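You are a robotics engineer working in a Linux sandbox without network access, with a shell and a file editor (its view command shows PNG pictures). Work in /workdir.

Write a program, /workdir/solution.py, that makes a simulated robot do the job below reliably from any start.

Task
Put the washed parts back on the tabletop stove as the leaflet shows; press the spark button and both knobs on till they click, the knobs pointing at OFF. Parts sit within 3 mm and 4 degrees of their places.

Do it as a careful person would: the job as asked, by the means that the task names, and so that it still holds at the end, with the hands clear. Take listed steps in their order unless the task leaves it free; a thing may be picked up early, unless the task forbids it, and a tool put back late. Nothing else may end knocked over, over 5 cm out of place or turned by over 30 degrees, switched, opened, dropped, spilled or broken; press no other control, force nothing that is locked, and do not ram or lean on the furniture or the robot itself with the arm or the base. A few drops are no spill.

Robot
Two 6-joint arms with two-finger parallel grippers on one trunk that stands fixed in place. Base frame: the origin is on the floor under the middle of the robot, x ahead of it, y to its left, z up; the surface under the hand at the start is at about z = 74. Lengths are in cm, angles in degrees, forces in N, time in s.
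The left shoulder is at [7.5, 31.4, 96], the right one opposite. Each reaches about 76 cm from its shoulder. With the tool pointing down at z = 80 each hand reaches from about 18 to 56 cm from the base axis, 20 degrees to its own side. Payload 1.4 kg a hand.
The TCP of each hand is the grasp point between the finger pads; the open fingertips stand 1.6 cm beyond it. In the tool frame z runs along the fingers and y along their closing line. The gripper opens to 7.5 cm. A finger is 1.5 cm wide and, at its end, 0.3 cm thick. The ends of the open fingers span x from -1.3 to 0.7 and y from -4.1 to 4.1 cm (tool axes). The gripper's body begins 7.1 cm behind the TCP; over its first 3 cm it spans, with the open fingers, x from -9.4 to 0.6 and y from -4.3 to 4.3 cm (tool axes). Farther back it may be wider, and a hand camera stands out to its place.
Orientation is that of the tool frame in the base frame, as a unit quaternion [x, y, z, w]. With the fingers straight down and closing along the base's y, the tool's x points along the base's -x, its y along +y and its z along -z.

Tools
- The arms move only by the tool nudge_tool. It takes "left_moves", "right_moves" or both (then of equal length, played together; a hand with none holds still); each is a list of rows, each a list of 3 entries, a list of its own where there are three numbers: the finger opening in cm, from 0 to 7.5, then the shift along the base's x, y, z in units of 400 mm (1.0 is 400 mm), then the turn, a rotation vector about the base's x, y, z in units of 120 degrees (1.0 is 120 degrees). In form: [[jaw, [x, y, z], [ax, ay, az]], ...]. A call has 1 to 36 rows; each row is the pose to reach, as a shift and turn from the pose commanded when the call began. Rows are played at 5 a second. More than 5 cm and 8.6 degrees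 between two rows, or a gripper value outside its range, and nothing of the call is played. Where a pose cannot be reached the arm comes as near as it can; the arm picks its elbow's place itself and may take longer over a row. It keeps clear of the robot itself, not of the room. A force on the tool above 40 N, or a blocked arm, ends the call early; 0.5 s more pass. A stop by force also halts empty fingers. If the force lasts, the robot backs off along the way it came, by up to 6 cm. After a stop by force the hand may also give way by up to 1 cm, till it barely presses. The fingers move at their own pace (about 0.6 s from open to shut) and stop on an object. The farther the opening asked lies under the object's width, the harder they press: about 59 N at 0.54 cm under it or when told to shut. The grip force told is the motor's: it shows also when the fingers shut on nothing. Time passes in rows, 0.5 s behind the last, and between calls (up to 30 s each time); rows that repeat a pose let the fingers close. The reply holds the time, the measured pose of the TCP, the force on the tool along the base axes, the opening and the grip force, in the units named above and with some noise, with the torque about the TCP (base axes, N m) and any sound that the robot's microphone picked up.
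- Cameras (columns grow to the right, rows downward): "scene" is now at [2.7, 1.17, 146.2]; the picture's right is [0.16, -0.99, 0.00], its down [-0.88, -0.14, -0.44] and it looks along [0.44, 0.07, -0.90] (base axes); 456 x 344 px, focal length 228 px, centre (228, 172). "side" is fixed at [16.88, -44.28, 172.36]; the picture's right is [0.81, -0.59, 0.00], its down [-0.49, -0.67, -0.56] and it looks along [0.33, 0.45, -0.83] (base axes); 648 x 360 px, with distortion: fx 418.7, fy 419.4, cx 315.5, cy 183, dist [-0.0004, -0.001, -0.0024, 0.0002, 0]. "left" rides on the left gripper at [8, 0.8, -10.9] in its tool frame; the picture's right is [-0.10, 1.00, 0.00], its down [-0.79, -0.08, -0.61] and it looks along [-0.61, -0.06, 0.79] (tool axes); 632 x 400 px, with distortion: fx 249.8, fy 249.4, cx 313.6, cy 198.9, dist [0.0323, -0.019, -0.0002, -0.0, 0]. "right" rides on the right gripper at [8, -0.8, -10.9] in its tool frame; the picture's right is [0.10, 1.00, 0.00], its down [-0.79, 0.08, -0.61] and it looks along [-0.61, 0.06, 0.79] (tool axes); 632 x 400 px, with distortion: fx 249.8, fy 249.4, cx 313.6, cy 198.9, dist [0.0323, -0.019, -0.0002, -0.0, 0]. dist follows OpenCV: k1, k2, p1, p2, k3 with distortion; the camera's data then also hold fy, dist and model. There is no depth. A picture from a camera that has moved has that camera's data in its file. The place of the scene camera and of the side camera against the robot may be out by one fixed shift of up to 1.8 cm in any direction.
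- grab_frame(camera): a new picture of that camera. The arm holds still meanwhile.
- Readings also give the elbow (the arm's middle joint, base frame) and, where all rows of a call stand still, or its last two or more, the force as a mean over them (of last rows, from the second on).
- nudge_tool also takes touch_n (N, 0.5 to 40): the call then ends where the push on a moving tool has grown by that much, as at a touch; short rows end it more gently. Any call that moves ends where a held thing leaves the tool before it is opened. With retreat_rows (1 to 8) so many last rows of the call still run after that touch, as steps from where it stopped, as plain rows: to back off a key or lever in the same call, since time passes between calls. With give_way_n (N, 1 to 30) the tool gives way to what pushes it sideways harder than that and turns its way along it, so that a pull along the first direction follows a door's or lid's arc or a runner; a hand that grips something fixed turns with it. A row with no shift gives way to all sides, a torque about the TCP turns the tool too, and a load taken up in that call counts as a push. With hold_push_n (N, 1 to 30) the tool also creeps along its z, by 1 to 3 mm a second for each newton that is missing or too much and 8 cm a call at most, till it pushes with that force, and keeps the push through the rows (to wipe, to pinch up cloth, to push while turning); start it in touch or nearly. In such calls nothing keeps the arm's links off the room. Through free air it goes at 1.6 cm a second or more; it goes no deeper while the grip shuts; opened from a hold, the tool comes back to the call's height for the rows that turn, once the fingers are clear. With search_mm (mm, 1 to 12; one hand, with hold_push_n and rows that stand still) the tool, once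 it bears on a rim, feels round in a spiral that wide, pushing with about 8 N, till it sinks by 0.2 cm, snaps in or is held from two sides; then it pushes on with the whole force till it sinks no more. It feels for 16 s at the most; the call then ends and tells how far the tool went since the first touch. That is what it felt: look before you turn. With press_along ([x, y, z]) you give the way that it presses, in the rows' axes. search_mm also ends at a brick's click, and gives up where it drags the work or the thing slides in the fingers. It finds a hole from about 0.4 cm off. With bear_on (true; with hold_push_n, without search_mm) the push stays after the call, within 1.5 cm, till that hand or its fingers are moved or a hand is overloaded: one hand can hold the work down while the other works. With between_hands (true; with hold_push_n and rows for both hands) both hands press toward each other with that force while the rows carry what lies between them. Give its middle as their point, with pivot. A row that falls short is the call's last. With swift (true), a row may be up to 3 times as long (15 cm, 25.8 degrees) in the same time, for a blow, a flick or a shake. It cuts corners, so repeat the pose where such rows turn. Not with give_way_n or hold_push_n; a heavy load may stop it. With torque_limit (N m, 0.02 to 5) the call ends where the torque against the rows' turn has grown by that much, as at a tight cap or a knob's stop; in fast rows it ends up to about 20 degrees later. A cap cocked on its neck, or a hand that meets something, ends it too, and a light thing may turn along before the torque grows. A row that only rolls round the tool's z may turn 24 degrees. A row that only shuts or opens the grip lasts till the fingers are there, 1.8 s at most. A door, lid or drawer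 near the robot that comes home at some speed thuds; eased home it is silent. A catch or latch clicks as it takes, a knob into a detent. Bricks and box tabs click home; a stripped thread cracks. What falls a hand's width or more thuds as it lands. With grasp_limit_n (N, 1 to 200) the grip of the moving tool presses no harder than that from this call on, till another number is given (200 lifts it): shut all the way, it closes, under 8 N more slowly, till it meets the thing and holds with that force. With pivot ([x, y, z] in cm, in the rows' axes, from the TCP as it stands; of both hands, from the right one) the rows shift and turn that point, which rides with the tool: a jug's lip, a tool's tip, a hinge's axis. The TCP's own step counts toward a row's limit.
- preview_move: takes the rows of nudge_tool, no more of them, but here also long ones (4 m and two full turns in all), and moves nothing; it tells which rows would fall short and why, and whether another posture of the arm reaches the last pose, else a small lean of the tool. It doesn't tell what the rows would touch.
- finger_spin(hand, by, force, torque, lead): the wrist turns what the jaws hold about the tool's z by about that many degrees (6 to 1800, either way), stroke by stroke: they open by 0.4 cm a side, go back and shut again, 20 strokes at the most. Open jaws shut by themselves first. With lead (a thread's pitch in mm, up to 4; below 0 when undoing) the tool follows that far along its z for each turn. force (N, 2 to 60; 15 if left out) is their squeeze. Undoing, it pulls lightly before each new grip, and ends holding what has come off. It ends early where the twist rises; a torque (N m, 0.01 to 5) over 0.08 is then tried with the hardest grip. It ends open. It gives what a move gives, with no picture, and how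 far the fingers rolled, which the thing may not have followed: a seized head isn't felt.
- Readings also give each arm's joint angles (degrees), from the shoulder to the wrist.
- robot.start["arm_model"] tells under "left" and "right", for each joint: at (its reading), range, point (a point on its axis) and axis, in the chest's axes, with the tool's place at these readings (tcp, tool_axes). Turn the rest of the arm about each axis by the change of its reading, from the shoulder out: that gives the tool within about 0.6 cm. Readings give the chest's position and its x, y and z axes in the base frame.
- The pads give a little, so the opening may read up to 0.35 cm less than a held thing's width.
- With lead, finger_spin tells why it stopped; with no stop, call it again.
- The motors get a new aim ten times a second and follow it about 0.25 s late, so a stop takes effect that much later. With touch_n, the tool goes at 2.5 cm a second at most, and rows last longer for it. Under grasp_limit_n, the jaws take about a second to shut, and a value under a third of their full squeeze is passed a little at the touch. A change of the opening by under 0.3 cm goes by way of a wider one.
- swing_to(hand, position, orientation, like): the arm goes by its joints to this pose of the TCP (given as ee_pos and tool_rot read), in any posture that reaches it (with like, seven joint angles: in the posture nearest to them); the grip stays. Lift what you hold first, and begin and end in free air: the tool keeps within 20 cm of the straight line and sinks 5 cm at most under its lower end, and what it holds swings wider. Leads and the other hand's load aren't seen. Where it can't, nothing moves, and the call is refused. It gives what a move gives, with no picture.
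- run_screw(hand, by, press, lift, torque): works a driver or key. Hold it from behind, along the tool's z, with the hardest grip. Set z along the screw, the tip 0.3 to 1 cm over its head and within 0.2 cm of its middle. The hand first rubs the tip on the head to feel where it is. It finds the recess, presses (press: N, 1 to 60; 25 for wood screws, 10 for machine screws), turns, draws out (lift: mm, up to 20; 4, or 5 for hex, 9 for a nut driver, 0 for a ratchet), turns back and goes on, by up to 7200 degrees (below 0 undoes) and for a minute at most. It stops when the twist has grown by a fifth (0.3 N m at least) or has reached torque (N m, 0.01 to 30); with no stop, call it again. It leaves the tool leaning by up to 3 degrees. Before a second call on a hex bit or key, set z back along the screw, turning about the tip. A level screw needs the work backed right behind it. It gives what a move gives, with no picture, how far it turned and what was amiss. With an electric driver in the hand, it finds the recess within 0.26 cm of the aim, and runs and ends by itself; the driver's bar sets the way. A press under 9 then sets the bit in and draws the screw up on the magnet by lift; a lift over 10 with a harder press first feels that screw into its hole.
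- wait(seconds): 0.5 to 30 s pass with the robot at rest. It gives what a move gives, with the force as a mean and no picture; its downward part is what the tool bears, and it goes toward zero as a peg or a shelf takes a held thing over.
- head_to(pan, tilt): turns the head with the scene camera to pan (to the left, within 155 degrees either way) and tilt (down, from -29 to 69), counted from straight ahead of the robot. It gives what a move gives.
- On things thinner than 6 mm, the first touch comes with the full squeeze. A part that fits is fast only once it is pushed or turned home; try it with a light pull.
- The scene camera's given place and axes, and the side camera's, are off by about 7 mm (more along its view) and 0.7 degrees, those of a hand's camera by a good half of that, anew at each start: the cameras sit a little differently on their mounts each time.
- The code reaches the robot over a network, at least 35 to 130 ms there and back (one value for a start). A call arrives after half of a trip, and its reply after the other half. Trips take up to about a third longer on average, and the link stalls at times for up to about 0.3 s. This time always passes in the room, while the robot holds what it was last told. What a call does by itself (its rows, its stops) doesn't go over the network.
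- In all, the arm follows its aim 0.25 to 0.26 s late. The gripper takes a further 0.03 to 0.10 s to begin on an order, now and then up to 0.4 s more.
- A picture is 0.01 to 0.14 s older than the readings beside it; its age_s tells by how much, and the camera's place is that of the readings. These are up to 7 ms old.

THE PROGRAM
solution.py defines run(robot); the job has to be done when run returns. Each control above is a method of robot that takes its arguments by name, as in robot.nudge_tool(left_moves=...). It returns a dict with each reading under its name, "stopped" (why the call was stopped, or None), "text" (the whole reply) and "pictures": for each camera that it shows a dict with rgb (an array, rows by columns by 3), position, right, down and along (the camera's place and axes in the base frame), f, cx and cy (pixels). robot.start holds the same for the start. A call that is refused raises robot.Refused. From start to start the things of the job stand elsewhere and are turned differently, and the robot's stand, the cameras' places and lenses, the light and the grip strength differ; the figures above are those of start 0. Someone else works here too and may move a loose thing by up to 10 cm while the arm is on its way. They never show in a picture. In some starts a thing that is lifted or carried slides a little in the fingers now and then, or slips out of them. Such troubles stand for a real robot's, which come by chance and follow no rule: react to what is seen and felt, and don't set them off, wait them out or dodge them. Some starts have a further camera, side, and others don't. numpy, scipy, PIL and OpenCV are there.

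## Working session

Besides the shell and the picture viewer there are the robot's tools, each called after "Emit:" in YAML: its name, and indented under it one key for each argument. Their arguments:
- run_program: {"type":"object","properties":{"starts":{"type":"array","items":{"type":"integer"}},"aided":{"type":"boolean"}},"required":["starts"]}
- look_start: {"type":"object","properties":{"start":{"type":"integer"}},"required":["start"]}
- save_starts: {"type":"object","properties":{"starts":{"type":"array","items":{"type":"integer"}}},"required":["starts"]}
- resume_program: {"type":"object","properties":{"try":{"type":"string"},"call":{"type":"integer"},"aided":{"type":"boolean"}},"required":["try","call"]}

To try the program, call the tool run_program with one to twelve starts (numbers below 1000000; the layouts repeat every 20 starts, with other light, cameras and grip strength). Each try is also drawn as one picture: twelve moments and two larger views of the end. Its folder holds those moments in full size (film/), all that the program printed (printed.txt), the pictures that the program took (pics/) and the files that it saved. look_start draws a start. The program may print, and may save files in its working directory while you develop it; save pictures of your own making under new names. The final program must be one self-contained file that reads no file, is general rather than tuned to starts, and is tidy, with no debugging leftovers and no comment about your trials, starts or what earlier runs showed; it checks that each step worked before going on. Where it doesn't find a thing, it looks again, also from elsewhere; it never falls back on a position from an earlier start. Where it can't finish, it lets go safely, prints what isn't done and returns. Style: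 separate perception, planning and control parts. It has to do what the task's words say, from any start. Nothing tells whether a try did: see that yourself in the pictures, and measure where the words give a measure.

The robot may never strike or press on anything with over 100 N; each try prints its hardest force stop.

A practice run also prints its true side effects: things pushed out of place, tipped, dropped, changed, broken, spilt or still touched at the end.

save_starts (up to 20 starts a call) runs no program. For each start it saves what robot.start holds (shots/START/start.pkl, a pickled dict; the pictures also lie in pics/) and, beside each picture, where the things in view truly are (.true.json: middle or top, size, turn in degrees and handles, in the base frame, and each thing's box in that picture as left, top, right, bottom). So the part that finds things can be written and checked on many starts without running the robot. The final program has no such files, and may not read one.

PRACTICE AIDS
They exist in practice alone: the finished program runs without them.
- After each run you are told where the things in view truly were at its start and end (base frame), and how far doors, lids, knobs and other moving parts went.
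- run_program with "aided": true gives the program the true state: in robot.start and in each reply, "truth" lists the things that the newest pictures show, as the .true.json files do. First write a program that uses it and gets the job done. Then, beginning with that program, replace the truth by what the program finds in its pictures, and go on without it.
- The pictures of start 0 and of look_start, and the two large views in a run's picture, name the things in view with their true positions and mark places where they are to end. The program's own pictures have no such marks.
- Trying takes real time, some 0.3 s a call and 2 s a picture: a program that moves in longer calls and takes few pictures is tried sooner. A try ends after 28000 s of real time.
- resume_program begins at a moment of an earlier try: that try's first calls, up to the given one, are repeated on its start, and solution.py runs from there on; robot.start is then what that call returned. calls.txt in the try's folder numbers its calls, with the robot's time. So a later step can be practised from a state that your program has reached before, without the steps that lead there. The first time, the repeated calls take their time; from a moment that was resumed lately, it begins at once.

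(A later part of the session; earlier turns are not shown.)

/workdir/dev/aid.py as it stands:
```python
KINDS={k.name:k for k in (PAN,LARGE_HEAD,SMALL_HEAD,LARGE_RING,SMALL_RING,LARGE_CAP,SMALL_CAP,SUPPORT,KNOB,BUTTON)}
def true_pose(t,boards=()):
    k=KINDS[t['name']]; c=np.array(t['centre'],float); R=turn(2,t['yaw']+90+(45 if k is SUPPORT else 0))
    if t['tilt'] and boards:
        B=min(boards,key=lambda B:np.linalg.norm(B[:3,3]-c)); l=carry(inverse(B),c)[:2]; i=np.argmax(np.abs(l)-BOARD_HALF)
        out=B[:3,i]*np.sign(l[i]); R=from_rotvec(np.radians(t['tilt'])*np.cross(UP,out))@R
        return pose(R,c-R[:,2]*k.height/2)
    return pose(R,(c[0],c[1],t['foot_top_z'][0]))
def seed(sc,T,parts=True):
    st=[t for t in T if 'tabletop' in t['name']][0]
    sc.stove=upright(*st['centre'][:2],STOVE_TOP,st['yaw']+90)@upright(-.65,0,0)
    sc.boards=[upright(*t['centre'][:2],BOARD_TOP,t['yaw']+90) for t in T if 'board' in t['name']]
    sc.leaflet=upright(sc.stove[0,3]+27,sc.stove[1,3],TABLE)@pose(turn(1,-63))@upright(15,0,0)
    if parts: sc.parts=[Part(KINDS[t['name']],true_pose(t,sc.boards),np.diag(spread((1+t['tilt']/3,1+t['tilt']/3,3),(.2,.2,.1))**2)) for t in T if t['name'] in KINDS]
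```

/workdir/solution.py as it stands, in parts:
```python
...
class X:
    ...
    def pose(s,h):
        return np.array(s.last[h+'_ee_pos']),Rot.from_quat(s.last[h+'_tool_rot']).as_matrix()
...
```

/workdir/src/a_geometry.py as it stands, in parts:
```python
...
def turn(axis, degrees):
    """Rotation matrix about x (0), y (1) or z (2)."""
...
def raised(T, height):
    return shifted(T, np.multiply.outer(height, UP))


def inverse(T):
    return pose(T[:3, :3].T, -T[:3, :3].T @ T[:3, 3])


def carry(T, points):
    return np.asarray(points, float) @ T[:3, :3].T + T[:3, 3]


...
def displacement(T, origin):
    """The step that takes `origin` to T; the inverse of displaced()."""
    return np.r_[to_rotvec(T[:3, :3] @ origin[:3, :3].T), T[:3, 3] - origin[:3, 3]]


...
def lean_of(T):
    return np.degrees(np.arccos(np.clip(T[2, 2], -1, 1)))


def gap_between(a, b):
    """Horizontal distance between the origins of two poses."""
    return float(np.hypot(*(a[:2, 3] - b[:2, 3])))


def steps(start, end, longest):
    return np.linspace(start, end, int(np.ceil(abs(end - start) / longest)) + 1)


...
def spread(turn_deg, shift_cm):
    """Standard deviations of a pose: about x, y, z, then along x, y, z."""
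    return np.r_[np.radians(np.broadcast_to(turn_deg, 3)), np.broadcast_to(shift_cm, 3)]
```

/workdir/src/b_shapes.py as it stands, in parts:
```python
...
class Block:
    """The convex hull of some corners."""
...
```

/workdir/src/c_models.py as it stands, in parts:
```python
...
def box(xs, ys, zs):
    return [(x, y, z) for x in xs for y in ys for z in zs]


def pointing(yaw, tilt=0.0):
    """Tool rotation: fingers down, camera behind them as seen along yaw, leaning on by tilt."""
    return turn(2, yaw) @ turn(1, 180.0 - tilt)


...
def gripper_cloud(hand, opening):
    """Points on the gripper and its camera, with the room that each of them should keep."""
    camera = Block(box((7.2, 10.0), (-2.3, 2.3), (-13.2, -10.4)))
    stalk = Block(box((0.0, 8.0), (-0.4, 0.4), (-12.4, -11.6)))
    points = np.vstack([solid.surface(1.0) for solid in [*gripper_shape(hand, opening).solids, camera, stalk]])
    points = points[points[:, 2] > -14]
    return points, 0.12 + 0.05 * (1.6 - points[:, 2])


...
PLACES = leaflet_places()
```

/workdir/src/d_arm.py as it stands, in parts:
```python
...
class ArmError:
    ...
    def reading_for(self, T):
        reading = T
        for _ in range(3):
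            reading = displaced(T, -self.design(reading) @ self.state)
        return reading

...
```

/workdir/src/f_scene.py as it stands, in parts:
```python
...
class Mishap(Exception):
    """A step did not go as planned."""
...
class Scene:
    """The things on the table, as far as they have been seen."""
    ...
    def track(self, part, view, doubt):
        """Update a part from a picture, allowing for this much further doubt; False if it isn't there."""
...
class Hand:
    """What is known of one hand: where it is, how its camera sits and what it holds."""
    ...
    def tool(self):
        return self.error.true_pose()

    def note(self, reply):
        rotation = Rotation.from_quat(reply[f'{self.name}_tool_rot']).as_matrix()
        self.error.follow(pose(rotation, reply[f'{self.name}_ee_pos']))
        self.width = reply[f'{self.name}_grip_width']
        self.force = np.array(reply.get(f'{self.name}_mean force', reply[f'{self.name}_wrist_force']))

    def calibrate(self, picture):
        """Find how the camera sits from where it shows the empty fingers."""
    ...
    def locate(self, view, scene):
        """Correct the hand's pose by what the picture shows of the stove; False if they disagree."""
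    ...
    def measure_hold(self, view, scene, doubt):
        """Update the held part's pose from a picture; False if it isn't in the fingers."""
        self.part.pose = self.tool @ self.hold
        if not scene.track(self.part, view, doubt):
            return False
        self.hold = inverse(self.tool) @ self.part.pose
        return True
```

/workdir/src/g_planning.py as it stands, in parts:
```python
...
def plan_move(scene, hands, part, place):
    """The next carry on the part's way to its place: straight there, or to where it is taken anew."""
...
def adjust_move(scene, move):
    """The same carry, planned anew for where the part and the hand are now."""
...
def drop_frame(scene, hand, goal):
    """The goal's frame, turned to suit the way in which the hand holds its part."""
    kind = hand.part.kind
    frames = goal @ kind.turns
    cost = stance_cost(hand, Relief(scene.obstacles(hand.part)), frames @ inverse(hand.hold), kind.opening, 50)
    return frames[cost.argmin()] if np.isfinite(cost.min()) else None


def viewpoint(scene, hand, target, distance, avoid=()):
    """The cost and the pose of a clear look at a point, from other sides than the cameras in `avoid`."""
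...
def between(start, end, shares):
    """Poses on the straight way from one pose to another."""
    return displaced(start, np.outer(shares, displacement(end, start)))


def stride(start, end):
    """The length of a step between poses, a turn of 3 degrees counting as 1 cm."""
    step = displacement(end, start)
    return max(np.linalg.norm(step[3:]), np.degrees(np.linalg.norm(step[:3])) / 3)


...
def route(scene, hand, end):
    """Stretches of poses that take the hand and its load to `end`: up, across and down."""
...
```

```bash
cd /workdir && python3 - <<'E'
def sub(f,a,b,n=1):
    s=open(f).read(); assert a in s,(f,a); open(f,'w').write(s.replace(a,b,n))
sub('src/c_models.py','''    camera = Block(box((7.2, 10.0), (-2.3, 2.3), (-13.2, -10.4)))
''','''    lens = pose(turn(1, -37.5), (8.0, 0.8 if hand == 'left' else -0.8, -10.9))
    camera = Block(carry(lens, box((-1.1, 1.1), (-1.6, 1.6), (-2.2, 0.0))))
''')
sub('src/c_models.py',"0.12 + 0.05 * (1.6 - points[:, 2])","0.12 + 0.035 * (1.6 - points[:, 2])")
E
cat > src/h_control.py <<'E'


# ======================================================================================
# Control: moving the arms
# ======================================================================================

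class Driver:
    """Moves the hands to true poses and keeps what is known of them up to date."""

    ROWS = 20    # in one call

    def __init__(self, robot, scene):
        self.robot, self.scene = robot, scene
        self.hands = [Hand(name, robot.start, self.picture(name)) for name in HANDS]

    def picture(self, camera):
        return self.robot.grab_frame(camera=camera)['pictures'][camera]

    def play(self, hand, readings, **guards):
        """Run through poses as the arm reads them; gives the last reply."""
        for first in range(0, len(readings), self.ROWS):
            moves = [displacement(T, hand.error.reading) for T in readings[first:first + self.ROWS]]
            rows = [[hand.jaw, (move[3:] / 40).tolist(), (np.degrees(move[:3]) / 120).tolist()] for move in moves]
            reply = self.robot.nudge_tool(**{f'{hand.name}_moves': rows}, **guards)
            for each in self.hands:
                each.note(reply)
            if reply['stopped']:
                break
        return reply

    def glide(self, hand, end, pace=2.0, **guards):
        """Go straight to a pose, `pace` cm a row."""
        start, end = hand.error.reading, hand.error.reading_for(end)
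        return self.play(hand, between(start, end, steps(0, 1, pace / (stride(start, end) + 1e-3))[1:]), **guards)

    def settle(self, hand, end, **guards):
        """Go to a nearby pose, and go on correcting till the arm has truly come there."""
        for _ in range(4):
            reply = self.glide(hand, end, **guards)
            miss = displacement(end, hand.tool)
            if reply['stopped'] or np.linalg.norm(miss[3:]) + 5 * np.linalg.norm(miss[:3]) < 0.08:
                break
        return reply

    def travel(self, hand, end):
        """Go to a pose by a free way."""
        rows = []
        for leg in route(self.scene, hand, end):
            way = np.r_[0, np.cumsum([stride(a, b) for a, b in zip(leg, leg[1:])])]
            if way[-1] > 0.2:
                at = np.interp(steps(0, way[-1], 2.4)[1:], way, np.arange(len(leg)) * (1 - 1e-9))
                rows += rows[-1:] + [between(leg[int(i)], leg[int(i) + 1], [i % 1])[0] for i in at]
        reply = self.play(hand, hand.error.reading_for(np.array(rows or [end])))
        if stride(hand.tool, end) > 1.5:
            raise Mishap(f'the {hand.name} hand did not get through: {reply["stopped"]}')

    def set_jaws(self, hand, opening):
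        if opening != hand.jaw:
            hand.jaw = opening
            self.play(hand, [hand.error.reading] * 3)

    def look(self, hand):
        view = hand.view(self.picture(hand.name))
        hand.locate(view, self.scene)
        return view

    def park(self, hand):
        end = pose(pointing(0), (25, 48 if hand.name == 'left' else -48, 99))
        if stride(hand.tool, end) > 5:
            self.travel(hand, end)

    def take_turn(self, hand):
        for other in self.hands:
            if other is not hand:
                self.park(other)
E
cat > dev/rec.py <<'E'
import pickle,time,traceback
class Rec:
    def __init__(s,r):
        s.r=r; s.start=r.start; s.Refused=r.Refused; s.log=[]; s.truth={}; s.add('start',{},r.start)
    def add(s,name,kw,rep):
        d=dict(rep); d['tag']=name; d['kw']=kw
        d['pictures']={c:{k:(cv2.imencode('.png',v)[1] if k=='rgb' else v) for k,v in p.items()} for c,p in (rep.get('pictures') or {}).items()}
        s.log.append(d); s.last=rep
        if name=='grab_frame': s.seen=rep.get('truth')
        if name=='nudge_tool':
            h='left' if 'left_moves' in kw else 'right'; g={k:v for k,v in kw.items() if 'moves' not in k}
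            extra=[l for l in rep['text'].split('\n') if not l.startswith(('t:','left','right','chest','head pan','truth'))]
            if g or rep['stopped'] or extra: print('   call',len(s.log)-1,h,g,'F',rep[h+'_wrist_force'],'w',rep[h+'_grip_width'],'stopped:',rep['stopped'],[e[:200] for e in extra])
    def __getattr__(s,name):
        def f(**kw):
            rep=getattr(s.r,name)(**kw); s.add(name,kw,rep); return rep
        return f
    def save(s): pickle.dump(s.log,open('log.pkl','wb'))
def fmt(d): return '[%5.1f %5.1f %5.1f | %5.2f %5.2f %5.2f]'%(*np.degrees(d[:3]),*d[3:])
def spy(cls,name,show):
    f=getattr(cls,name)
    def g(*a,**k):
        st=show(*a,**k); next(st); r=f(*a,**k)
        try: st.send(r)
        except StopIteration: pass
        return r
    setattr(cls,name,g)
_search=search_pose; LAST={}
def search_pose(*a,**k):
    LAST['fit']=_search(*a,**k); return LAST['fit']
def _loc(hand,view,scene,*a,**k):
    t=hand.tool; r=yield; f=LAST['fit']
    print('   pic %d %s locate sup %.2f seen %d'%(len(REC.log)-1,hand.name,f.support,f.seen),fmt(displacement(hand.tool,t)),'' if r else 'DISAGREE')
def _trk(scene,part,view,*a,**k):
    t=part.pose; r=yield; f=LAST['fit']
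    print('     track %s sup %.2f seen %d'%(part.kind.name,f.support,f.seen),fmt(displacement(f.pose,t)),'sd',fmt(np.sqrt(np.diag(f.covariance))),'' if r else 'NOT THERE')
def _cal(hand,picture):
    t=hand.mount; r=yield
    print('   calib',hand.name,'sup %.2f'%LAST['fit'].support,fmt(displacement(hand.mount,t)))
spy(Hand,'locate',_loc); spy(Scene,'track',_trk); spy(Hand,'calibrate',_cal)
E
cat > dev/x1.py <<'E'
def tr(part):
    c=[t for t in (REC.seen or []) if t['name']==part.kind.name]
    if c:
        t=min(c,key=lambda t:np.linalg.norm(np.array(t['centre'])-part.pose[:3,3])); print('     TRUTH',t['centre'],t['yaw'],t['tilt'],t['foot_top_z'],'est',part.pose[:3,3].round(2),'lean %.1f'%lean_of(part.pose))
def pick(d,sc,m):
    h,part,kind=m.hand,m.part,m.part.kind
    d.take_turn(h); d.set_jaws(h,kind.opening); d.travel(h,raised(m.pick,HOVER))
    sc.track(part,d.look(h),spread(1,(.5,.5,.2))); tr(part)
    m=adjust_move(sc,m)
    d.travel(h,raised(m.pick,kind.height-kind.tips[0]+1))
    sc.track(part,d.look(h),spread(.3,.1)); tr(part)
    d.settle(h,raised(m.pick,kind.height-kind.tips[0]+.3)); d.glide(h,m.pick,.5,touch_n=10)
    sc.track(part,d.look(h),spread(.3,.07)); tr(part)
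    print('  at pick',fmt(displacement(h.tool,m.pick)))
    if stride(h.tool,m.pick)>.12: d.settle(h,m.pick)
    part.pose=part.pose@m.turn; before=inverse(h.tool)@part.pose
    d.set_jaws(h,0.0); print('  width',h.width,REC.last[h.name+'_grip_force'],h.force)
    h.part,h.hold=part,before
    d.glide(h,raised(h.tool,2.5),1.0)
    h.measure_hold(d.look(h),sc,spread(2,.1)); tr(part)
    print('  hold vs plan',fmt(displacement(h.tool@h.hold,h.tool@inverse(m.grip))),'width',h.width)
    return m
def put(d,sc,m):
    h,part,kind=m.hand,m.part,m.part.kind
    goal=drop_frame(sc,h,m.goal); depth=m.place.depth if m.place else 0.3
    d.travel(h,raised(goal,HOVER if m.place else 2)@inverse(h.hold))
    h.measure_hold(d.look(h),sc,spread(1,.08))
    for i in range(3):
        d.settle(h,raised(goal,depth+.5)@inverse(h.hold))
        h.measure_hold(d.look(h),sc,spread(.5,.04)); tr(part)
        e=displacement(part.pose,raised(goal,depth+.5)); print('  over goal',fmt(e))
        if np.hypot(*e[3:5])<.07: break
    d.glide(h,goal@inverse(h.hold),.3,touch_n=8)
    print('  down (reading)',fmt(displacement(h.tool@h.hold,goal)),h.force)
    if m.place and m.place.clicks:
        d.look(h); tr(part)
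        for k in range(4):
            r=d.glide(h,raised(h.tool,-.3),.15,touch_n=20); print('  press',fmt(displacement(h.tool@h.hold,goal)),h.force)
            if 'click' in r['text']: break
    d.picture(h.name); tr(part)
    part.pose=goal; part.covariance=np.diag(spread(2,(.15,.15,.2))**2); h.part=None
    d.set_jaws(h,kind.opening); d.glide(h,raised(h.tool,HOVER),1.5)
    sc.track(part,d.look(h),spread(.1,.01)); tr(part); print('  placed',fmt(displacement(part.pose,goal)))
    part.place=m.place
def run(robot):
    global REC
    REC=robot=Rec(robot)
    try:
        sc=Scene(); seed(sc,robot.start['truth']); d=Driver(robot,sc)
        for h in d.hands: h.calibrate(robot.start['pictures'][h.name]); d.park(h)
        for h in d.hands:
            d.take_turn(h); sg=1 if h.name=='left' else -1; seen=[]
            for tgt,dist in (((-2,4*sg,0),30),((-6,0,0),20),((-4,9*sg,0),20)):
                d.travel(h,viewpoint(sc,h,carry(sc.stove,tgt),dist,seen)[1]); p=d.picture(h.name); h.calibrate(p)
                v=h.view(p); h.locate(v,sc); seen.append(v.camera)
        for place in PLACES:
            part=min([p for p in sc.parts if p.kind is place.kind and not p.place],key=lambda p:gap_between(p.pose,sc.goal(place)))
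            for k in range(3):
                m=plan_move(sc,d.hands,part,place); print(place.name,m.hand.name,'cost %.1f'%m.cost,'lean %.0f'%(180-lean_of(m.pick)),'direct' if m.place else m.goal[:3,3])
                m=pick(d,sc,m); put(d,sc,m)
                if m.place: break
        for h in d.hands: d.park(h)
    except Exception: traceback.print_exc(file=__import__('sys').stdout)
    finally: robot.save()
E
cat src/*.py dev/aid.py dev/rec.py dev/x1.py > solution.py && python3 -c "import solution"
```

```text
(no output)
```

Emit:
run_program:
  starts: [14]
  aided: true

```text
start 14: the program ran to its end; ended at 189 s after 144 calls; force stops 0; side effects: stove head small is still touched; picture: runs/005_start14/film.png
truly, at the start (base frame, cm): tabletop stove middle [45.7, 8.0, 78.3], turned -90.0 degrees; drip pan middle [55.6, 48.9, 75.3], turned -90.0 degrees; pan support middle [36.3, 48.9, 77.3], turned -90.0 degrees; large burner head middle [59.6, 34.2, 75.7], turned -90.0 degrees; large flame ring middle [50.8, -16.8, 75.2], turned -18.0 degrees; large burner cap middle [41.6, 34.2, 75.3], turned -90.0 degrees; drip pan middle [58.5, -34.4, 75.3], turned -13.0 degrees; pan support middle [34.7, -36.6, 77.3], turned 16.0 degrees; small burner head middle [64.9, -18.4, 75.5], turned -46.0 degrees; small flame ring middle [50.6, 34.2, 75.2], turned -90.0 degrees; small burner cap middle [41.6, -18.2, 75.3], turned -90.0 degrees; stove knob middle [28.9, 36.0, 76.0], turned 167.0 degrees; stove knob middle [34.4, -16.7, 76.0], turned 18.0 degrees; spark button middle [46.1, -25.4, 75.6], turned -90.0 degrees; green draining board middle [46.1, -27.2, 74.3], turned -90.0 degrees; teal draining board middle [46.1, 43.2,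 74.3], turned -90.0 degrees
truly, at the end (base frame, cm): tabletop stove middle [45.7, 8.0, 78.3], turned -90.0 degrees; drip pan middle [48.9, 17.5, 81.3], turned -158.0 degrees; pan support middle [36.3, 48.9, 77.3], turned -90.0 degrees; large burner head middle [49.0, 17.5, 82.5], turned -108.0 degrees; large flame ring middle [50.8, -16.8, 75.2], turned -18.0 degrees; large burner cap middle [41.6, 34.2, 75.3], turned -90.0 degrees; drip pan middle [49.1, -1.5, 81.3], turned 35.0 degrees; pan support middle [34.7, -36.6, 77.3], turned 16.0 degrees; small burner head middle [64.7, -18.5, 77.8], turned -46.0 degrees; small flame ring middle [50.6, 34.2, 75.2], turned -90.0 degrees; small burner cap middle [41.6, -18.2, 75.3], turned -90.0 degrees; stove knob middle [28.9, 36.0, 76.0], turned 167.0 degrees; stove knob middle [34.4, -16.7, 76.0], turned 18.0 degrees; spark button middle [46.1, -25.4, 75.6], turned -90.0 degrees; green draining board middle [46.1, -27.2, 74.3], turned -90.0 degrees; stove leaflet middle [78.2, 7.7, 87.3], turned -91.0 degrees
]
     TRUTH [49.0, 17.5, 82.8] -108.0 0 [81.7, 83.9] est [49.06 17.49 83.02] lean 0.2
   pic 124 left locate sup 0.73 seen 2821 [ -0.0   0.0   0.0 |  0.02  0.03 -0.00] 
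     track large burner head sup 0.80 seen 496 [ -0.1  -0.0   0.1 |  0.07 -0.02 -0.03] sd [  0.5   0.4   1.8 |  0.05  0.02  0.05] 
     TRUTH [49.0, 17.5, 82.5] -108.0 0 [81.4, 83.6] est [49.09 17.49 81.38] lean 0.1
  placed [ -0.1  -0.0   0.1 |  0.07 -0.02 -0.03]
right small burner head right cost 4.0 lean 29 direct
   pic 129 right locate sup 0.97 seen 24 [  0.0   0.0   0.0 |  0.00  0.00  0.00] 
     track small burner head sup 0.71 seen 376 [  2.7  -0.6  -0.3 |  0.19  0.03 -0.18] sd [  0.8   0.7   2.8 |  0.07  0.02  0.05] 
     TRUTH [64.9, -18.4, 75.5] -46.0 11 [73.8, 77.1] est [ 64.88 -18.37  74.25] lean 10.7
   pic 131 right locate sup 0.99 seen 8 [  0.0   0.0   0.0 |  0.00  0.00  0.00] 
     track small burner head sup 0.72 seen 365 [ -0.2   0.3   0.1 |  0.09 -0.04 -0.03] sd [  0.6   0.5   2.4 |  0.06  0.02  0.04] 
     TRUTH [64.9, -18.4, 75.5] -46.0 11 [73.8, 77.1] est [ 64.97 -18.41  74.22] lean 11.0
   call 136 right {'touch_n': 10} F [0.3, 0.8, -0.4] w 6.05 stopped: None []
   pic 137 right locate sup 0.00 seen 0 [  0.0   0.0   0.0 |  0.00  0.00  0.00] 
     track small burner head sup 0.74 seen 371 [ -0.2   0.2  -0.4 | -0.03  0.00  0.09] sd [  0.5   0.4   2.3 |  0.06  0.02  0.03] 
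     TRUTH [64.9, -18.4, 75.5] -46.0 11 [73.8, 77.1] est [ 64.94 -18.41  74.31] lean 11.1
  at pick [  0.3  -0.4   0.5 | -0.06 -0.06  0.08]
  width 4.2 51.6 [-0.16 -0.03 -0.08]
   pic 144 right locate sup 1.00 seen 8 [  0.0   0.0   0.0 |  0.00  0.00  0.00] 
     track small burner head sup 0.75 seen 312 [  0.2   0.0   0.1 |  0.13  0.08  0.22] sd [  0.8   0.5   3.0 |  0.07  0.03  0.03] 
     TRUTH [64.7, -18.5, 77.8] -46.0 11 [76.1, 79.5] est [ 64.74 -18.35  76.79] lean 11.6
  hold vs plan [  0.4  -0.0   0.3 |  0.13  0.12  0.27] width 4.2
Traceback (most recent call last):
  File "solution.py", line 1381, in run
    m=pick(d,sc,m); put(d,sc,m)
                    ~~~^^^^^^^^
  File "solution.py", line 1347, in put
    d.travel(h,raised(goal,HOVER if m.place else 2)@inverse(h.hold))
               ~~~~~~^^^^^^^^^^^^^^^^^^^^^^^^^^^^^^
  File "solution.py", line 45, in raised
    return shifted(T, np.multiply.outer(height, UP))
  File "solution.py", line 41, in shifted
    return pose(T[..., :3, :3], T[..., :3, 3] + offset)
                ~^^^^^^^^^^^^^
TypeError: 'NoneType' object is not subscriptable
```

```bash
cd /workdir && cat runs/005_start14/printed.txt | cut -c1-170 | head -130
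```

```text
   calib left sup 0.99 [ -0.3  -0.1   0.1 |  0.49 -0.28  0.26]
   calib right sup 0.97 [ -0.4  -0.3   0.1 |  0.43 -0.25  0.09]
   calib left sup 0.98 [ -0.0   0.0  -0.0 |  0.00 -0.01  0.00]
   pic 5 left locate sup 0.98 seen 1234 [ -0.1   1.0   0.6 |  0.00  0.12 -0.15] 
   calib left sup 0.96 [ -0.0  -0.0   0.0 |  0.00 -0.00  0.00]
   pic 7 left locate sup 0.95 seen 1400 [  0.1  -0.1   0.1 |  0.16  0.01 -0.03] 
   calib left sup 0.99 [  0.0  -0.0   0.0 |  0.00  0.00  0.00]
   pic 9 left locate sup 0.95 seen 1215 [  0.1   0.2  -0.1 | -0.05 -0.09 -0.03] 
   calib right sup 0.98 [ -0.0  -0.0  -0.0 |  0.00 -0.01  0.00]
   pic 12 right locate sup 0.99 seen 1228 [ -0.3   1.1   0.7 |  0.24 -0.16 -0.11] 
   calib right sup 0.91 [ -0.0  -0.0  -0.0 |  0.00 -0.00  0.00]
   pic 14 right locate sup 0.98 seen 1032 [  0.0   0.3  -0.2 | -0.05 -0.07 -0.30] 
   calib right sup 0.91 [ -0.0   0.0   0.0 | -0.01 -0.00 -0.00]
   pic 16 right locate sup 0.97 seen 1431 [ -0.1   0.1  -0.1 |  0.03 -0.04 -0.03] 
left drip pan left cost 0.1 lean 0 direct
   pic 21 left locate sup 0.00 seen 0 [  0.0   0.0   0.0 |  0.00  0.00  0.00] 
     track drip pan sup 0.91 seen 1270 [  0.1  -0.2   0.0 |  0.19 -0.12  0.13] sd [  0.1   0.2   3.2 |  0.01  0.00  0.02] 
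     TRUTH [55.6, 48.9, 75.3] -90.0 0 [74.6, 76.0] est [55.79 48.78 74.73] lean 0.2
   pic 23 left locate sup 0.00 seen 0 [  0.0   0.0   0.0 |  0.00  0.00  0.00] 
     track drip pan sup 0.88 seen 1346 [  0.1  -0.1  -0.1 |  0.08  0.03  0.03] sd [  0.1   0.1   3.2 |  0.01  0.00  0.01] 
     TRUTH [55.6, 48.9, 75.3] -90.0 0 [74.6, 76.0] est [55.86 48.81 74.75] lean 0.3
   call 25 left {'touch_n': 10} F [0.1, 0.6, 1.2] w 2.08 stopped: None []
   pic 26 left locate sup 0.00 seen 0 [  0.0   0.0   0.0 |  0.00  0.00  0.00] 
     track drip pan sup 0.87 seen 1396 [ -0.0   0.1  -0.0 | -0.06  0.05 -0.02] sd [  0.1   0.1   3.2 |  0.01  0.00  0.01] 
     TRUTH [55.6, 48.9, 75.3] -90.0 0 [74.6, 76.0] est [55.8  48.86 74.73] lean 0.3
  at pick [  0.1  -0.1   0.0 | -0.05 -0.11  0.13]
  width 0.35 52.2 [-1.47 -0.82  0.3 ]
   pic 32 left locate sup 0.00 seen 0 [  0.0   0.0   0.0 |  0.00  0.00  0.00] 
     track drip pan sup 0.87 seen 1331 [  0.2   0.1   2.3 |  0.11  0.33  0.07] sd [  0.1   0.1   2.6 |  0.04  0.02  0.04] 
     TRUTH [55.5, 49.0, 77.3] -88.0 1 [76.5, 78.1] est [55.6 49.  76.9] lean 0.4
  hold vs plan [  0.3  -0.1   2.1 |  0.09  0.27  0.07] width 0.35
   pic 34 left locate sup 0.88 seen 505 [  0.0  -0.1   0.0 | -0.07  0.07 -0.03] 
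     track drip pan sup 0.86 seen 1330 [ -0.1  -0.1  -1.1 |  0.04 -0.04 -0.08] sd [  0.1   0.1   2.3 |  0.00  0.01  0.01] 
   pic 39 left locate sup 0.91 seen 518 [  0.0   0.0   0.0 |  0.03  0.11 -0.12] 
     track drip pan sup 0.84 seen 1323 [  0.2   0.0  -0.0 | -0.00  0.01  0.00] sd [  0.1   0.1   2.4 |  0.00  0.01  0.01] 
     TRUTH [49.1, 17.6, 82.5] -158.0 0 [81.7, 83.3] est [49.11 17.6  81.81] lean 0.2
  over goal [  0.2  -0.0   0.0 |  0.09  0.09 -0.10]
   pic 44 left locate sup 0.90 seen 542 [  0.0   0.0  -0.0 | -0.00 -0.01 -0.01] 
     track drip pan sup 0.84 seen 1322 [  0.0   0.0  -0.0 | -0.00 -0.00 -0.01] sd [  0.1   0.1   2.4 |  0.00  0.01  0.01] 
     TRUTH [48.9, 17.5, 82.5] -158.0 1 [81.7, 83.3] est [48.92 17.5  81.82] lean 0.3
  over goal [  0.1   0.3  -0.1 | -0.10 -0.01 -0.09]
   pic 46 left locate sup 0.91 seen 518 [  0.0   0.0  -0.0 |  0.01 -0.02  0.02] 
     track drip pan sup 0.83 seen 1322 [  0.0   0.0  -0.0 |  0.00  0.00 -0.00] sd [  0.1   0.1   2.5 |  0.00  0.01  0.01] 
     TRUTH [49.0, 17.5, 82.6] -158.0 0 [81.9, 83.4] est [49.09 17.49 81.95] lean 0.0
  over goal [  0.0  -0.0  -0.2 |  0.07 -0.02  0.04]
   call 47 left {'touch_n': 8} F [1.0, -1.7, -1.7] w 0.35 stopped: None []
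  down (reading) [  0.1  -0.3  -0.1 | -0.04  0.01  0.07] [ 1.  -1.7 -1.7]
     TRUTH [48.9, 17.5, 81.4] -158.0 0 [80.7, 82.1] est [49.09 17.49 81.95] lean 0.0
   pic 51 left locate sup 0.92 seen 850 [ -0.0   0.0   0.0 | -0.02  0.01  0.02] 
     track drip pan sup 0.71 seen 1121 [ -0.1  -0.3   0.0 | -0.09 -0.01 -0.02] sd [  0.2   0.2   2.0 |  0.01  0.01  0.02] 
     TRUTH [48.9, 17.5, 81.3] -158.0 0 [80.6, 82.0] est [48.93 17.5  80.58] lean 0.3
  placed [ -0.1  -0.3   0.0 | -0.09 -0.01 -0.02]
right drip pan right cost 0.2 lean 5 direct
   pic 55 right locate sup 0.96 seen 328 [  0.1   0.3  -0.1 | -0.03  0.14 -0.18] 
     track drip pan sup 0.89 seen 1346 [ -0.1  -0.1  -0.0 | -0.00 -0.13 -0.01] sd [  0.1   0.1   3.2 |  0.01  0.01  0.02] 
     TRUTH [58.5, -34.4, 75.3] -13.0 0 [74.6, 76.0] est [ 58.5  -34.53  74.59] lean 0.1
   pic 57 right locate sup 0.98 seen 185 [ -0.1   0.1   0.1 | -0.03  0.02 -0.05] 
     track drip pan sup 0.90 seen 1447 [ -0.0  -0.1  -0.0 | -0.03 -0.02 -0.01] sd [  0.1   0.1   3.2 |  0.01  0.00  0.01] 
     TRUTH [58.5, -34.4, 75.3] -13.0 0 [74.6, 76.0] est [ 58.47 -34.55  74.58] lean 0.2
   call 62 right {'touch_n': 10} F [-1.5, 0.2, 0.1] w 2.09 stopped: None []
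   pic 63 right locate sup 0.99 seen 130 [ -0.0  -0.0   0.0 |  0.00 -0.01  0.01] 
     track drip pan sup 0.90 seen 1476 [  0.1  -0.1  -0.2 |  0.03  0.11 -0.00] sd [  0.1   0.1   3.2 |  0.01  0.00  0.01] 
     TRUTH [58.5, -34.4, 75.3] -13.0 0 [74.6, 76.0] est [ 58.49 -34.44  74.57] lean 0.2
  at pick [ -0.2   0.4   0.4 | -0.05 -0.16  0.13]
  width 0.17 51.9 [1.18 0.13 1.68]
   pic 67 right locate sup 0.98 seen 182 [ -0.1   0.0  -0.0 | -0.00 -0.03 -0.07] 
     track drip pan sup 0.58 seen 1398 [  0.1  -0.6   0.9 |  0.33  0.36  0.06] sd [  0.1   0.1   3.7 |  0.01  0.01  0.02] 
     TRUTH [58.9, -34.1, 77.3] -7.0 1 [76.4, 78.1] est [ 58.59 -34.09  76.69] lean 0.3
  hold vs plan [  0.1  -0.5   0.8 |  0.32  0.40  0.07] width 0.17
   pic 69 right locate sup 0.97 seen 843 [  0.1   0.1   0.2 | -0.10  0.18  0.03] 
     track drip pan sup 0.73 seen 1397 [ -0.4   1.2  -3.6 |  0.15  0.06  0.03] sd [  0.1   0.1   1.8 |  0.03  0.03  0.04] 
   pic 74 right locate sup 0.93 seen 1013 [ -0.1   0.0   0.0 |  0.03 -0.04 -0.03] 
     track drip pan sup 0.86 seen 1394 [  0.2  -0.2   3.9 |  0.10  0.10 -0.14] sd [  0.1   0.1   1.2 |  0.01  0.00  0.01] 
     TRUTH [49.0, -1.6, 82.2] 39.0 0 [81.5, 82.9] est [49.02 -1.63 81.53] lean 0.2
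  over goal [ -0.1  -0.1   3.8 |  0.00 -0.12 -0.38]
   pic 79 right locate sup 0.95 seen 951 [ -0.0  -0.0  -0.1 |  0.06 -0.06 -0.00] 
     track drip pan sup 0.87 seen 1394 [ -0.0   0.0   0.0 |  0.00  0.00 -0.01] sd [  0.1   0.1   1.3 |  0.01  0.00  0.01] 
     TRUTH [49.0, -1.7, 82.6] 35.0 0 [81.9, 83.3] est [48.99 -1.71 81.87] lean 0.1
  over goal [ -0.0   0.1  -0.2 | -0.03 -0.20 -0.04]
   pic 84 right locate sup 0.95 seen 973 [ -0.0  -0.0  -0.1 |  0.04 -0.06 -0.03] 
     track drip pan sup 0.87 seen 1394 [  0.0  -0.1   0.0 |  0.00  0.00 -0.00] sd [  0.1   0.1   1.4 |  0.01  0.00  0.01] 
     TRUTH [48.9, -1.7, 82.5] 35.0 0 [81.8, 83.3] est [48.98 -1.7  81.82] lean 0.1
  over goal [ -0.1   0.0   0.1 | -0.04 -0.19 -0.09]
   call 85 right {'touch_n': 8} F [-0.2, -1.0, -1.7] w 0.17 stopped: None []
  down (reading) [  0.0  -0.2   0.2 |  0.15  0.13  0.26] [-0.2 -1.  -1.7]
     TRUTH [49.1, -1.5, 81.6] 35.0 0 [80.9, 82.3] est [48.98 -1.7  81.82] lean 0.1
   pic 89 right locate sup 0.90 seen 1341 [  0.0  -0.1  -0.0 |  0.03  0.02  0.07] 
     track drip pan sup 0.85 seen 1243 [ -0.1  -0.1  -0.0 |  0.07  0.01 -0.01] sd [  0.1   0.1   2.0 |  0.01  0.01  0.02] 
     TRUTH [49.1, -1.5, 81.3] 35.0 0 [80.6, 82.0] est [49.09 -1.5  80.59] lean 0.2
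  placed [ -0.1  -0.1  -0.0 |  0.07  0.01 -0.01]
left large burner head left cost 0.7 lean 15 direct
   pic 94 left locate sup 0.83 seen 247 [  0.0  -0.2  -0.1 | -0.09  0.18  0.04] 
     track large burner head sup 0.86 seen 582 [ -0.1  -0.4  -0.6 |  0.04  0.31  0.15] sd [  0.4   0.3   2.5 |  0.03  0.01  0.04] 
     TRUTH [59.6, 34.2, 75.7] -90.0 0 [74.6, 76.8] est [59.64 34.51 74.75] lean 0.5
   pic 96 left locate sup 0.97 seen 64 [  0.0   0.0   0.0 |  0.00  0.00  0.00] 
     track large burner head sup 0.82 seen 588 [ -0.0  -0.1   0.3 |  0.05 -0.10  0.11] sd [  0.3   0.3   2.1 |  0.03  0.01  0.03] 
     TRUTH [59.6, 34.2, 75.7] -90.0 0 [74.6, 76.8] est [59.69 34.41 74.86] lean 0.6
   call 99 left {'touch_n': 10} F [0.3, 0.3, 0.3] w 7.35 stopped: None []
   pic 100 left locate sup 0.70 seen 48 [  0.0   0.0   0.0 |  0.00  0.00  0.00] 
     track large burner head sup 0.80 seen 624 [  0.1   0.1  -0.5 | -0.01 -0.02 -0.03] sd [  0.2   0.2   1.9 |  0.03  0.01  0.02] 
     TRUTH [59.6, 34.2, 75.7] -90.0 0 [74.6, 76.8] est [59.67 34.4  74.82] lean 0.5
  at pick [ -0.1  -0.5   0.4 |  0.11  0.03  0.10]
  width 5.5 51.8 [0.15 0.02 0.09]
   pic 107 left locate sup 0.97 seen 64 [  0.0   0.0   0.0 |  0.00  0.00  0.00] 
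     track large burner head sup 0.83 seen 578 [  0.1  -0.1  -0.3 | -0.03 -0.12  0.06] sd [  0.3   0.3   2.5 |  0.03  0.01  0.02] 
     TRUTH [59.5, 34.1, 78.0] -90.0 0 [76.9, 79.1] est [59.62 34.29 77.22] lean 0.2
  hold vs plan [  0.1   0.2  -0.2 | -0.14 -0.01 -0.09] width 5.5
   pic 109 left locate sup 0.78 seen 2651 [ -0.2   0.1  -0.1 | -0.06 -0.17 -0.07] 
     track large burner head sup 0.86 seen 578 [  0.0   0.1  -0.1 | -0.01  0.01  0.01] sd [  0.3   0.3   2.4 |  0.02  0.01  0.02] 
   pic 114 left locate sup 0.79 seen 2713 [  0.0   0.0   0.1 |  0.01  0.08 -0.03] 
     track large burner head sup 0.82 seen 578 [  0.0   0.0  -0.1 | -0.00  0.00  0.00] sd [  0.3   0.2   2.2 |  0.02  0.01  0.02] 
     TRUTH [49.0, 17.6, 84.3] -109.0 0 [83.2, 85.5] est [49.11 17.62 83.25] lean 0.2
  over goal [  0.1   0.1  -0.3 |  0.09  0.11  0.08]
   pic 119 left locate sup 0.78 seen 2725 [ -0.0   0.0   0.0 |  0.01 -0.01 -0.03] 
     track large burner head sup 0.76 seen 578 [ -0.0  -0.0   0.0 | -0.00 -0.00  0.00] sd [  0.3   0.3   2.1 |  0.02  0.01  0.02] 
     TRUTH [49.0, 17.5, 84.1] -108.0 0 [83.0, 85.2] est [49.06 17.49 83.02] lean 0.2
  over goal [ -0.1  -0.1   0.0 |  0.04 -0.02 -0.15]
   call 120 left {'touch_n': 8} F [-0.4, 0.4, -0.2] w 5.5 stopped: None []
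  down (reading) [ -0.1  -0.1   0.1 | -0.05 -0.02  0.26] [-0.4  0.4 -0.2]
     TRUTH [49.0, 17.5, 82.8] -108.0 0 [81.7, 83.9] est [49.06 17.49 83.02] lean 0.2
   pic 124 left locate sup 0.73 seen 2821 [ -0.0   0.0   0.0 |  0.02  0.03 -0.00] 
     track large burner head sup 0.80 seen 496 [ -0.1  -0.0   0.1 |  0.07 -0.02 -0.03] sd [  0.5   0.4   1.8 |  0.05  0.02  0.05] 
     TRUTH [49.0, 17.5, 82.5] -108.0 0 [81.4, 83.6] est [49.09 17.49 81.38] lean 0.1
  placed [ -0.1  -0.0   0.1 |  0.07 -0.02 -0.03]
right small burner head right cost 4.0 lean 29 direct
   pic 129 right locate sup 0.97 seen 24 [  0.0   0.0   0.0 |  0.00  0.00  0.00] 
     track small burner head sup 0.71 seen 376 [  2.7  -0.6  -0.3 |  0.19  0.03 -0.18] sd [  0.8   0.7   2.8 |  0.07  0.02  0.05] 
     TRUTH [64.9, -18.4, 75.5] -46.0 11 [73.8, 77.1] est [ 64.88 -18.37  74.25] lean 10.7
   pic 131 right locate sup 0.99 seen 8 [  0.0   0.0   0.0 |  0.00  0.00  0.00] 
     track small burner head sup 0.72 seen 365 [ -0.2   0.3   0.1 |  0.09 -0.04 -0.03] sd [  0.6   0.5   2.4 |  0.06  0.02  0.04] 
```

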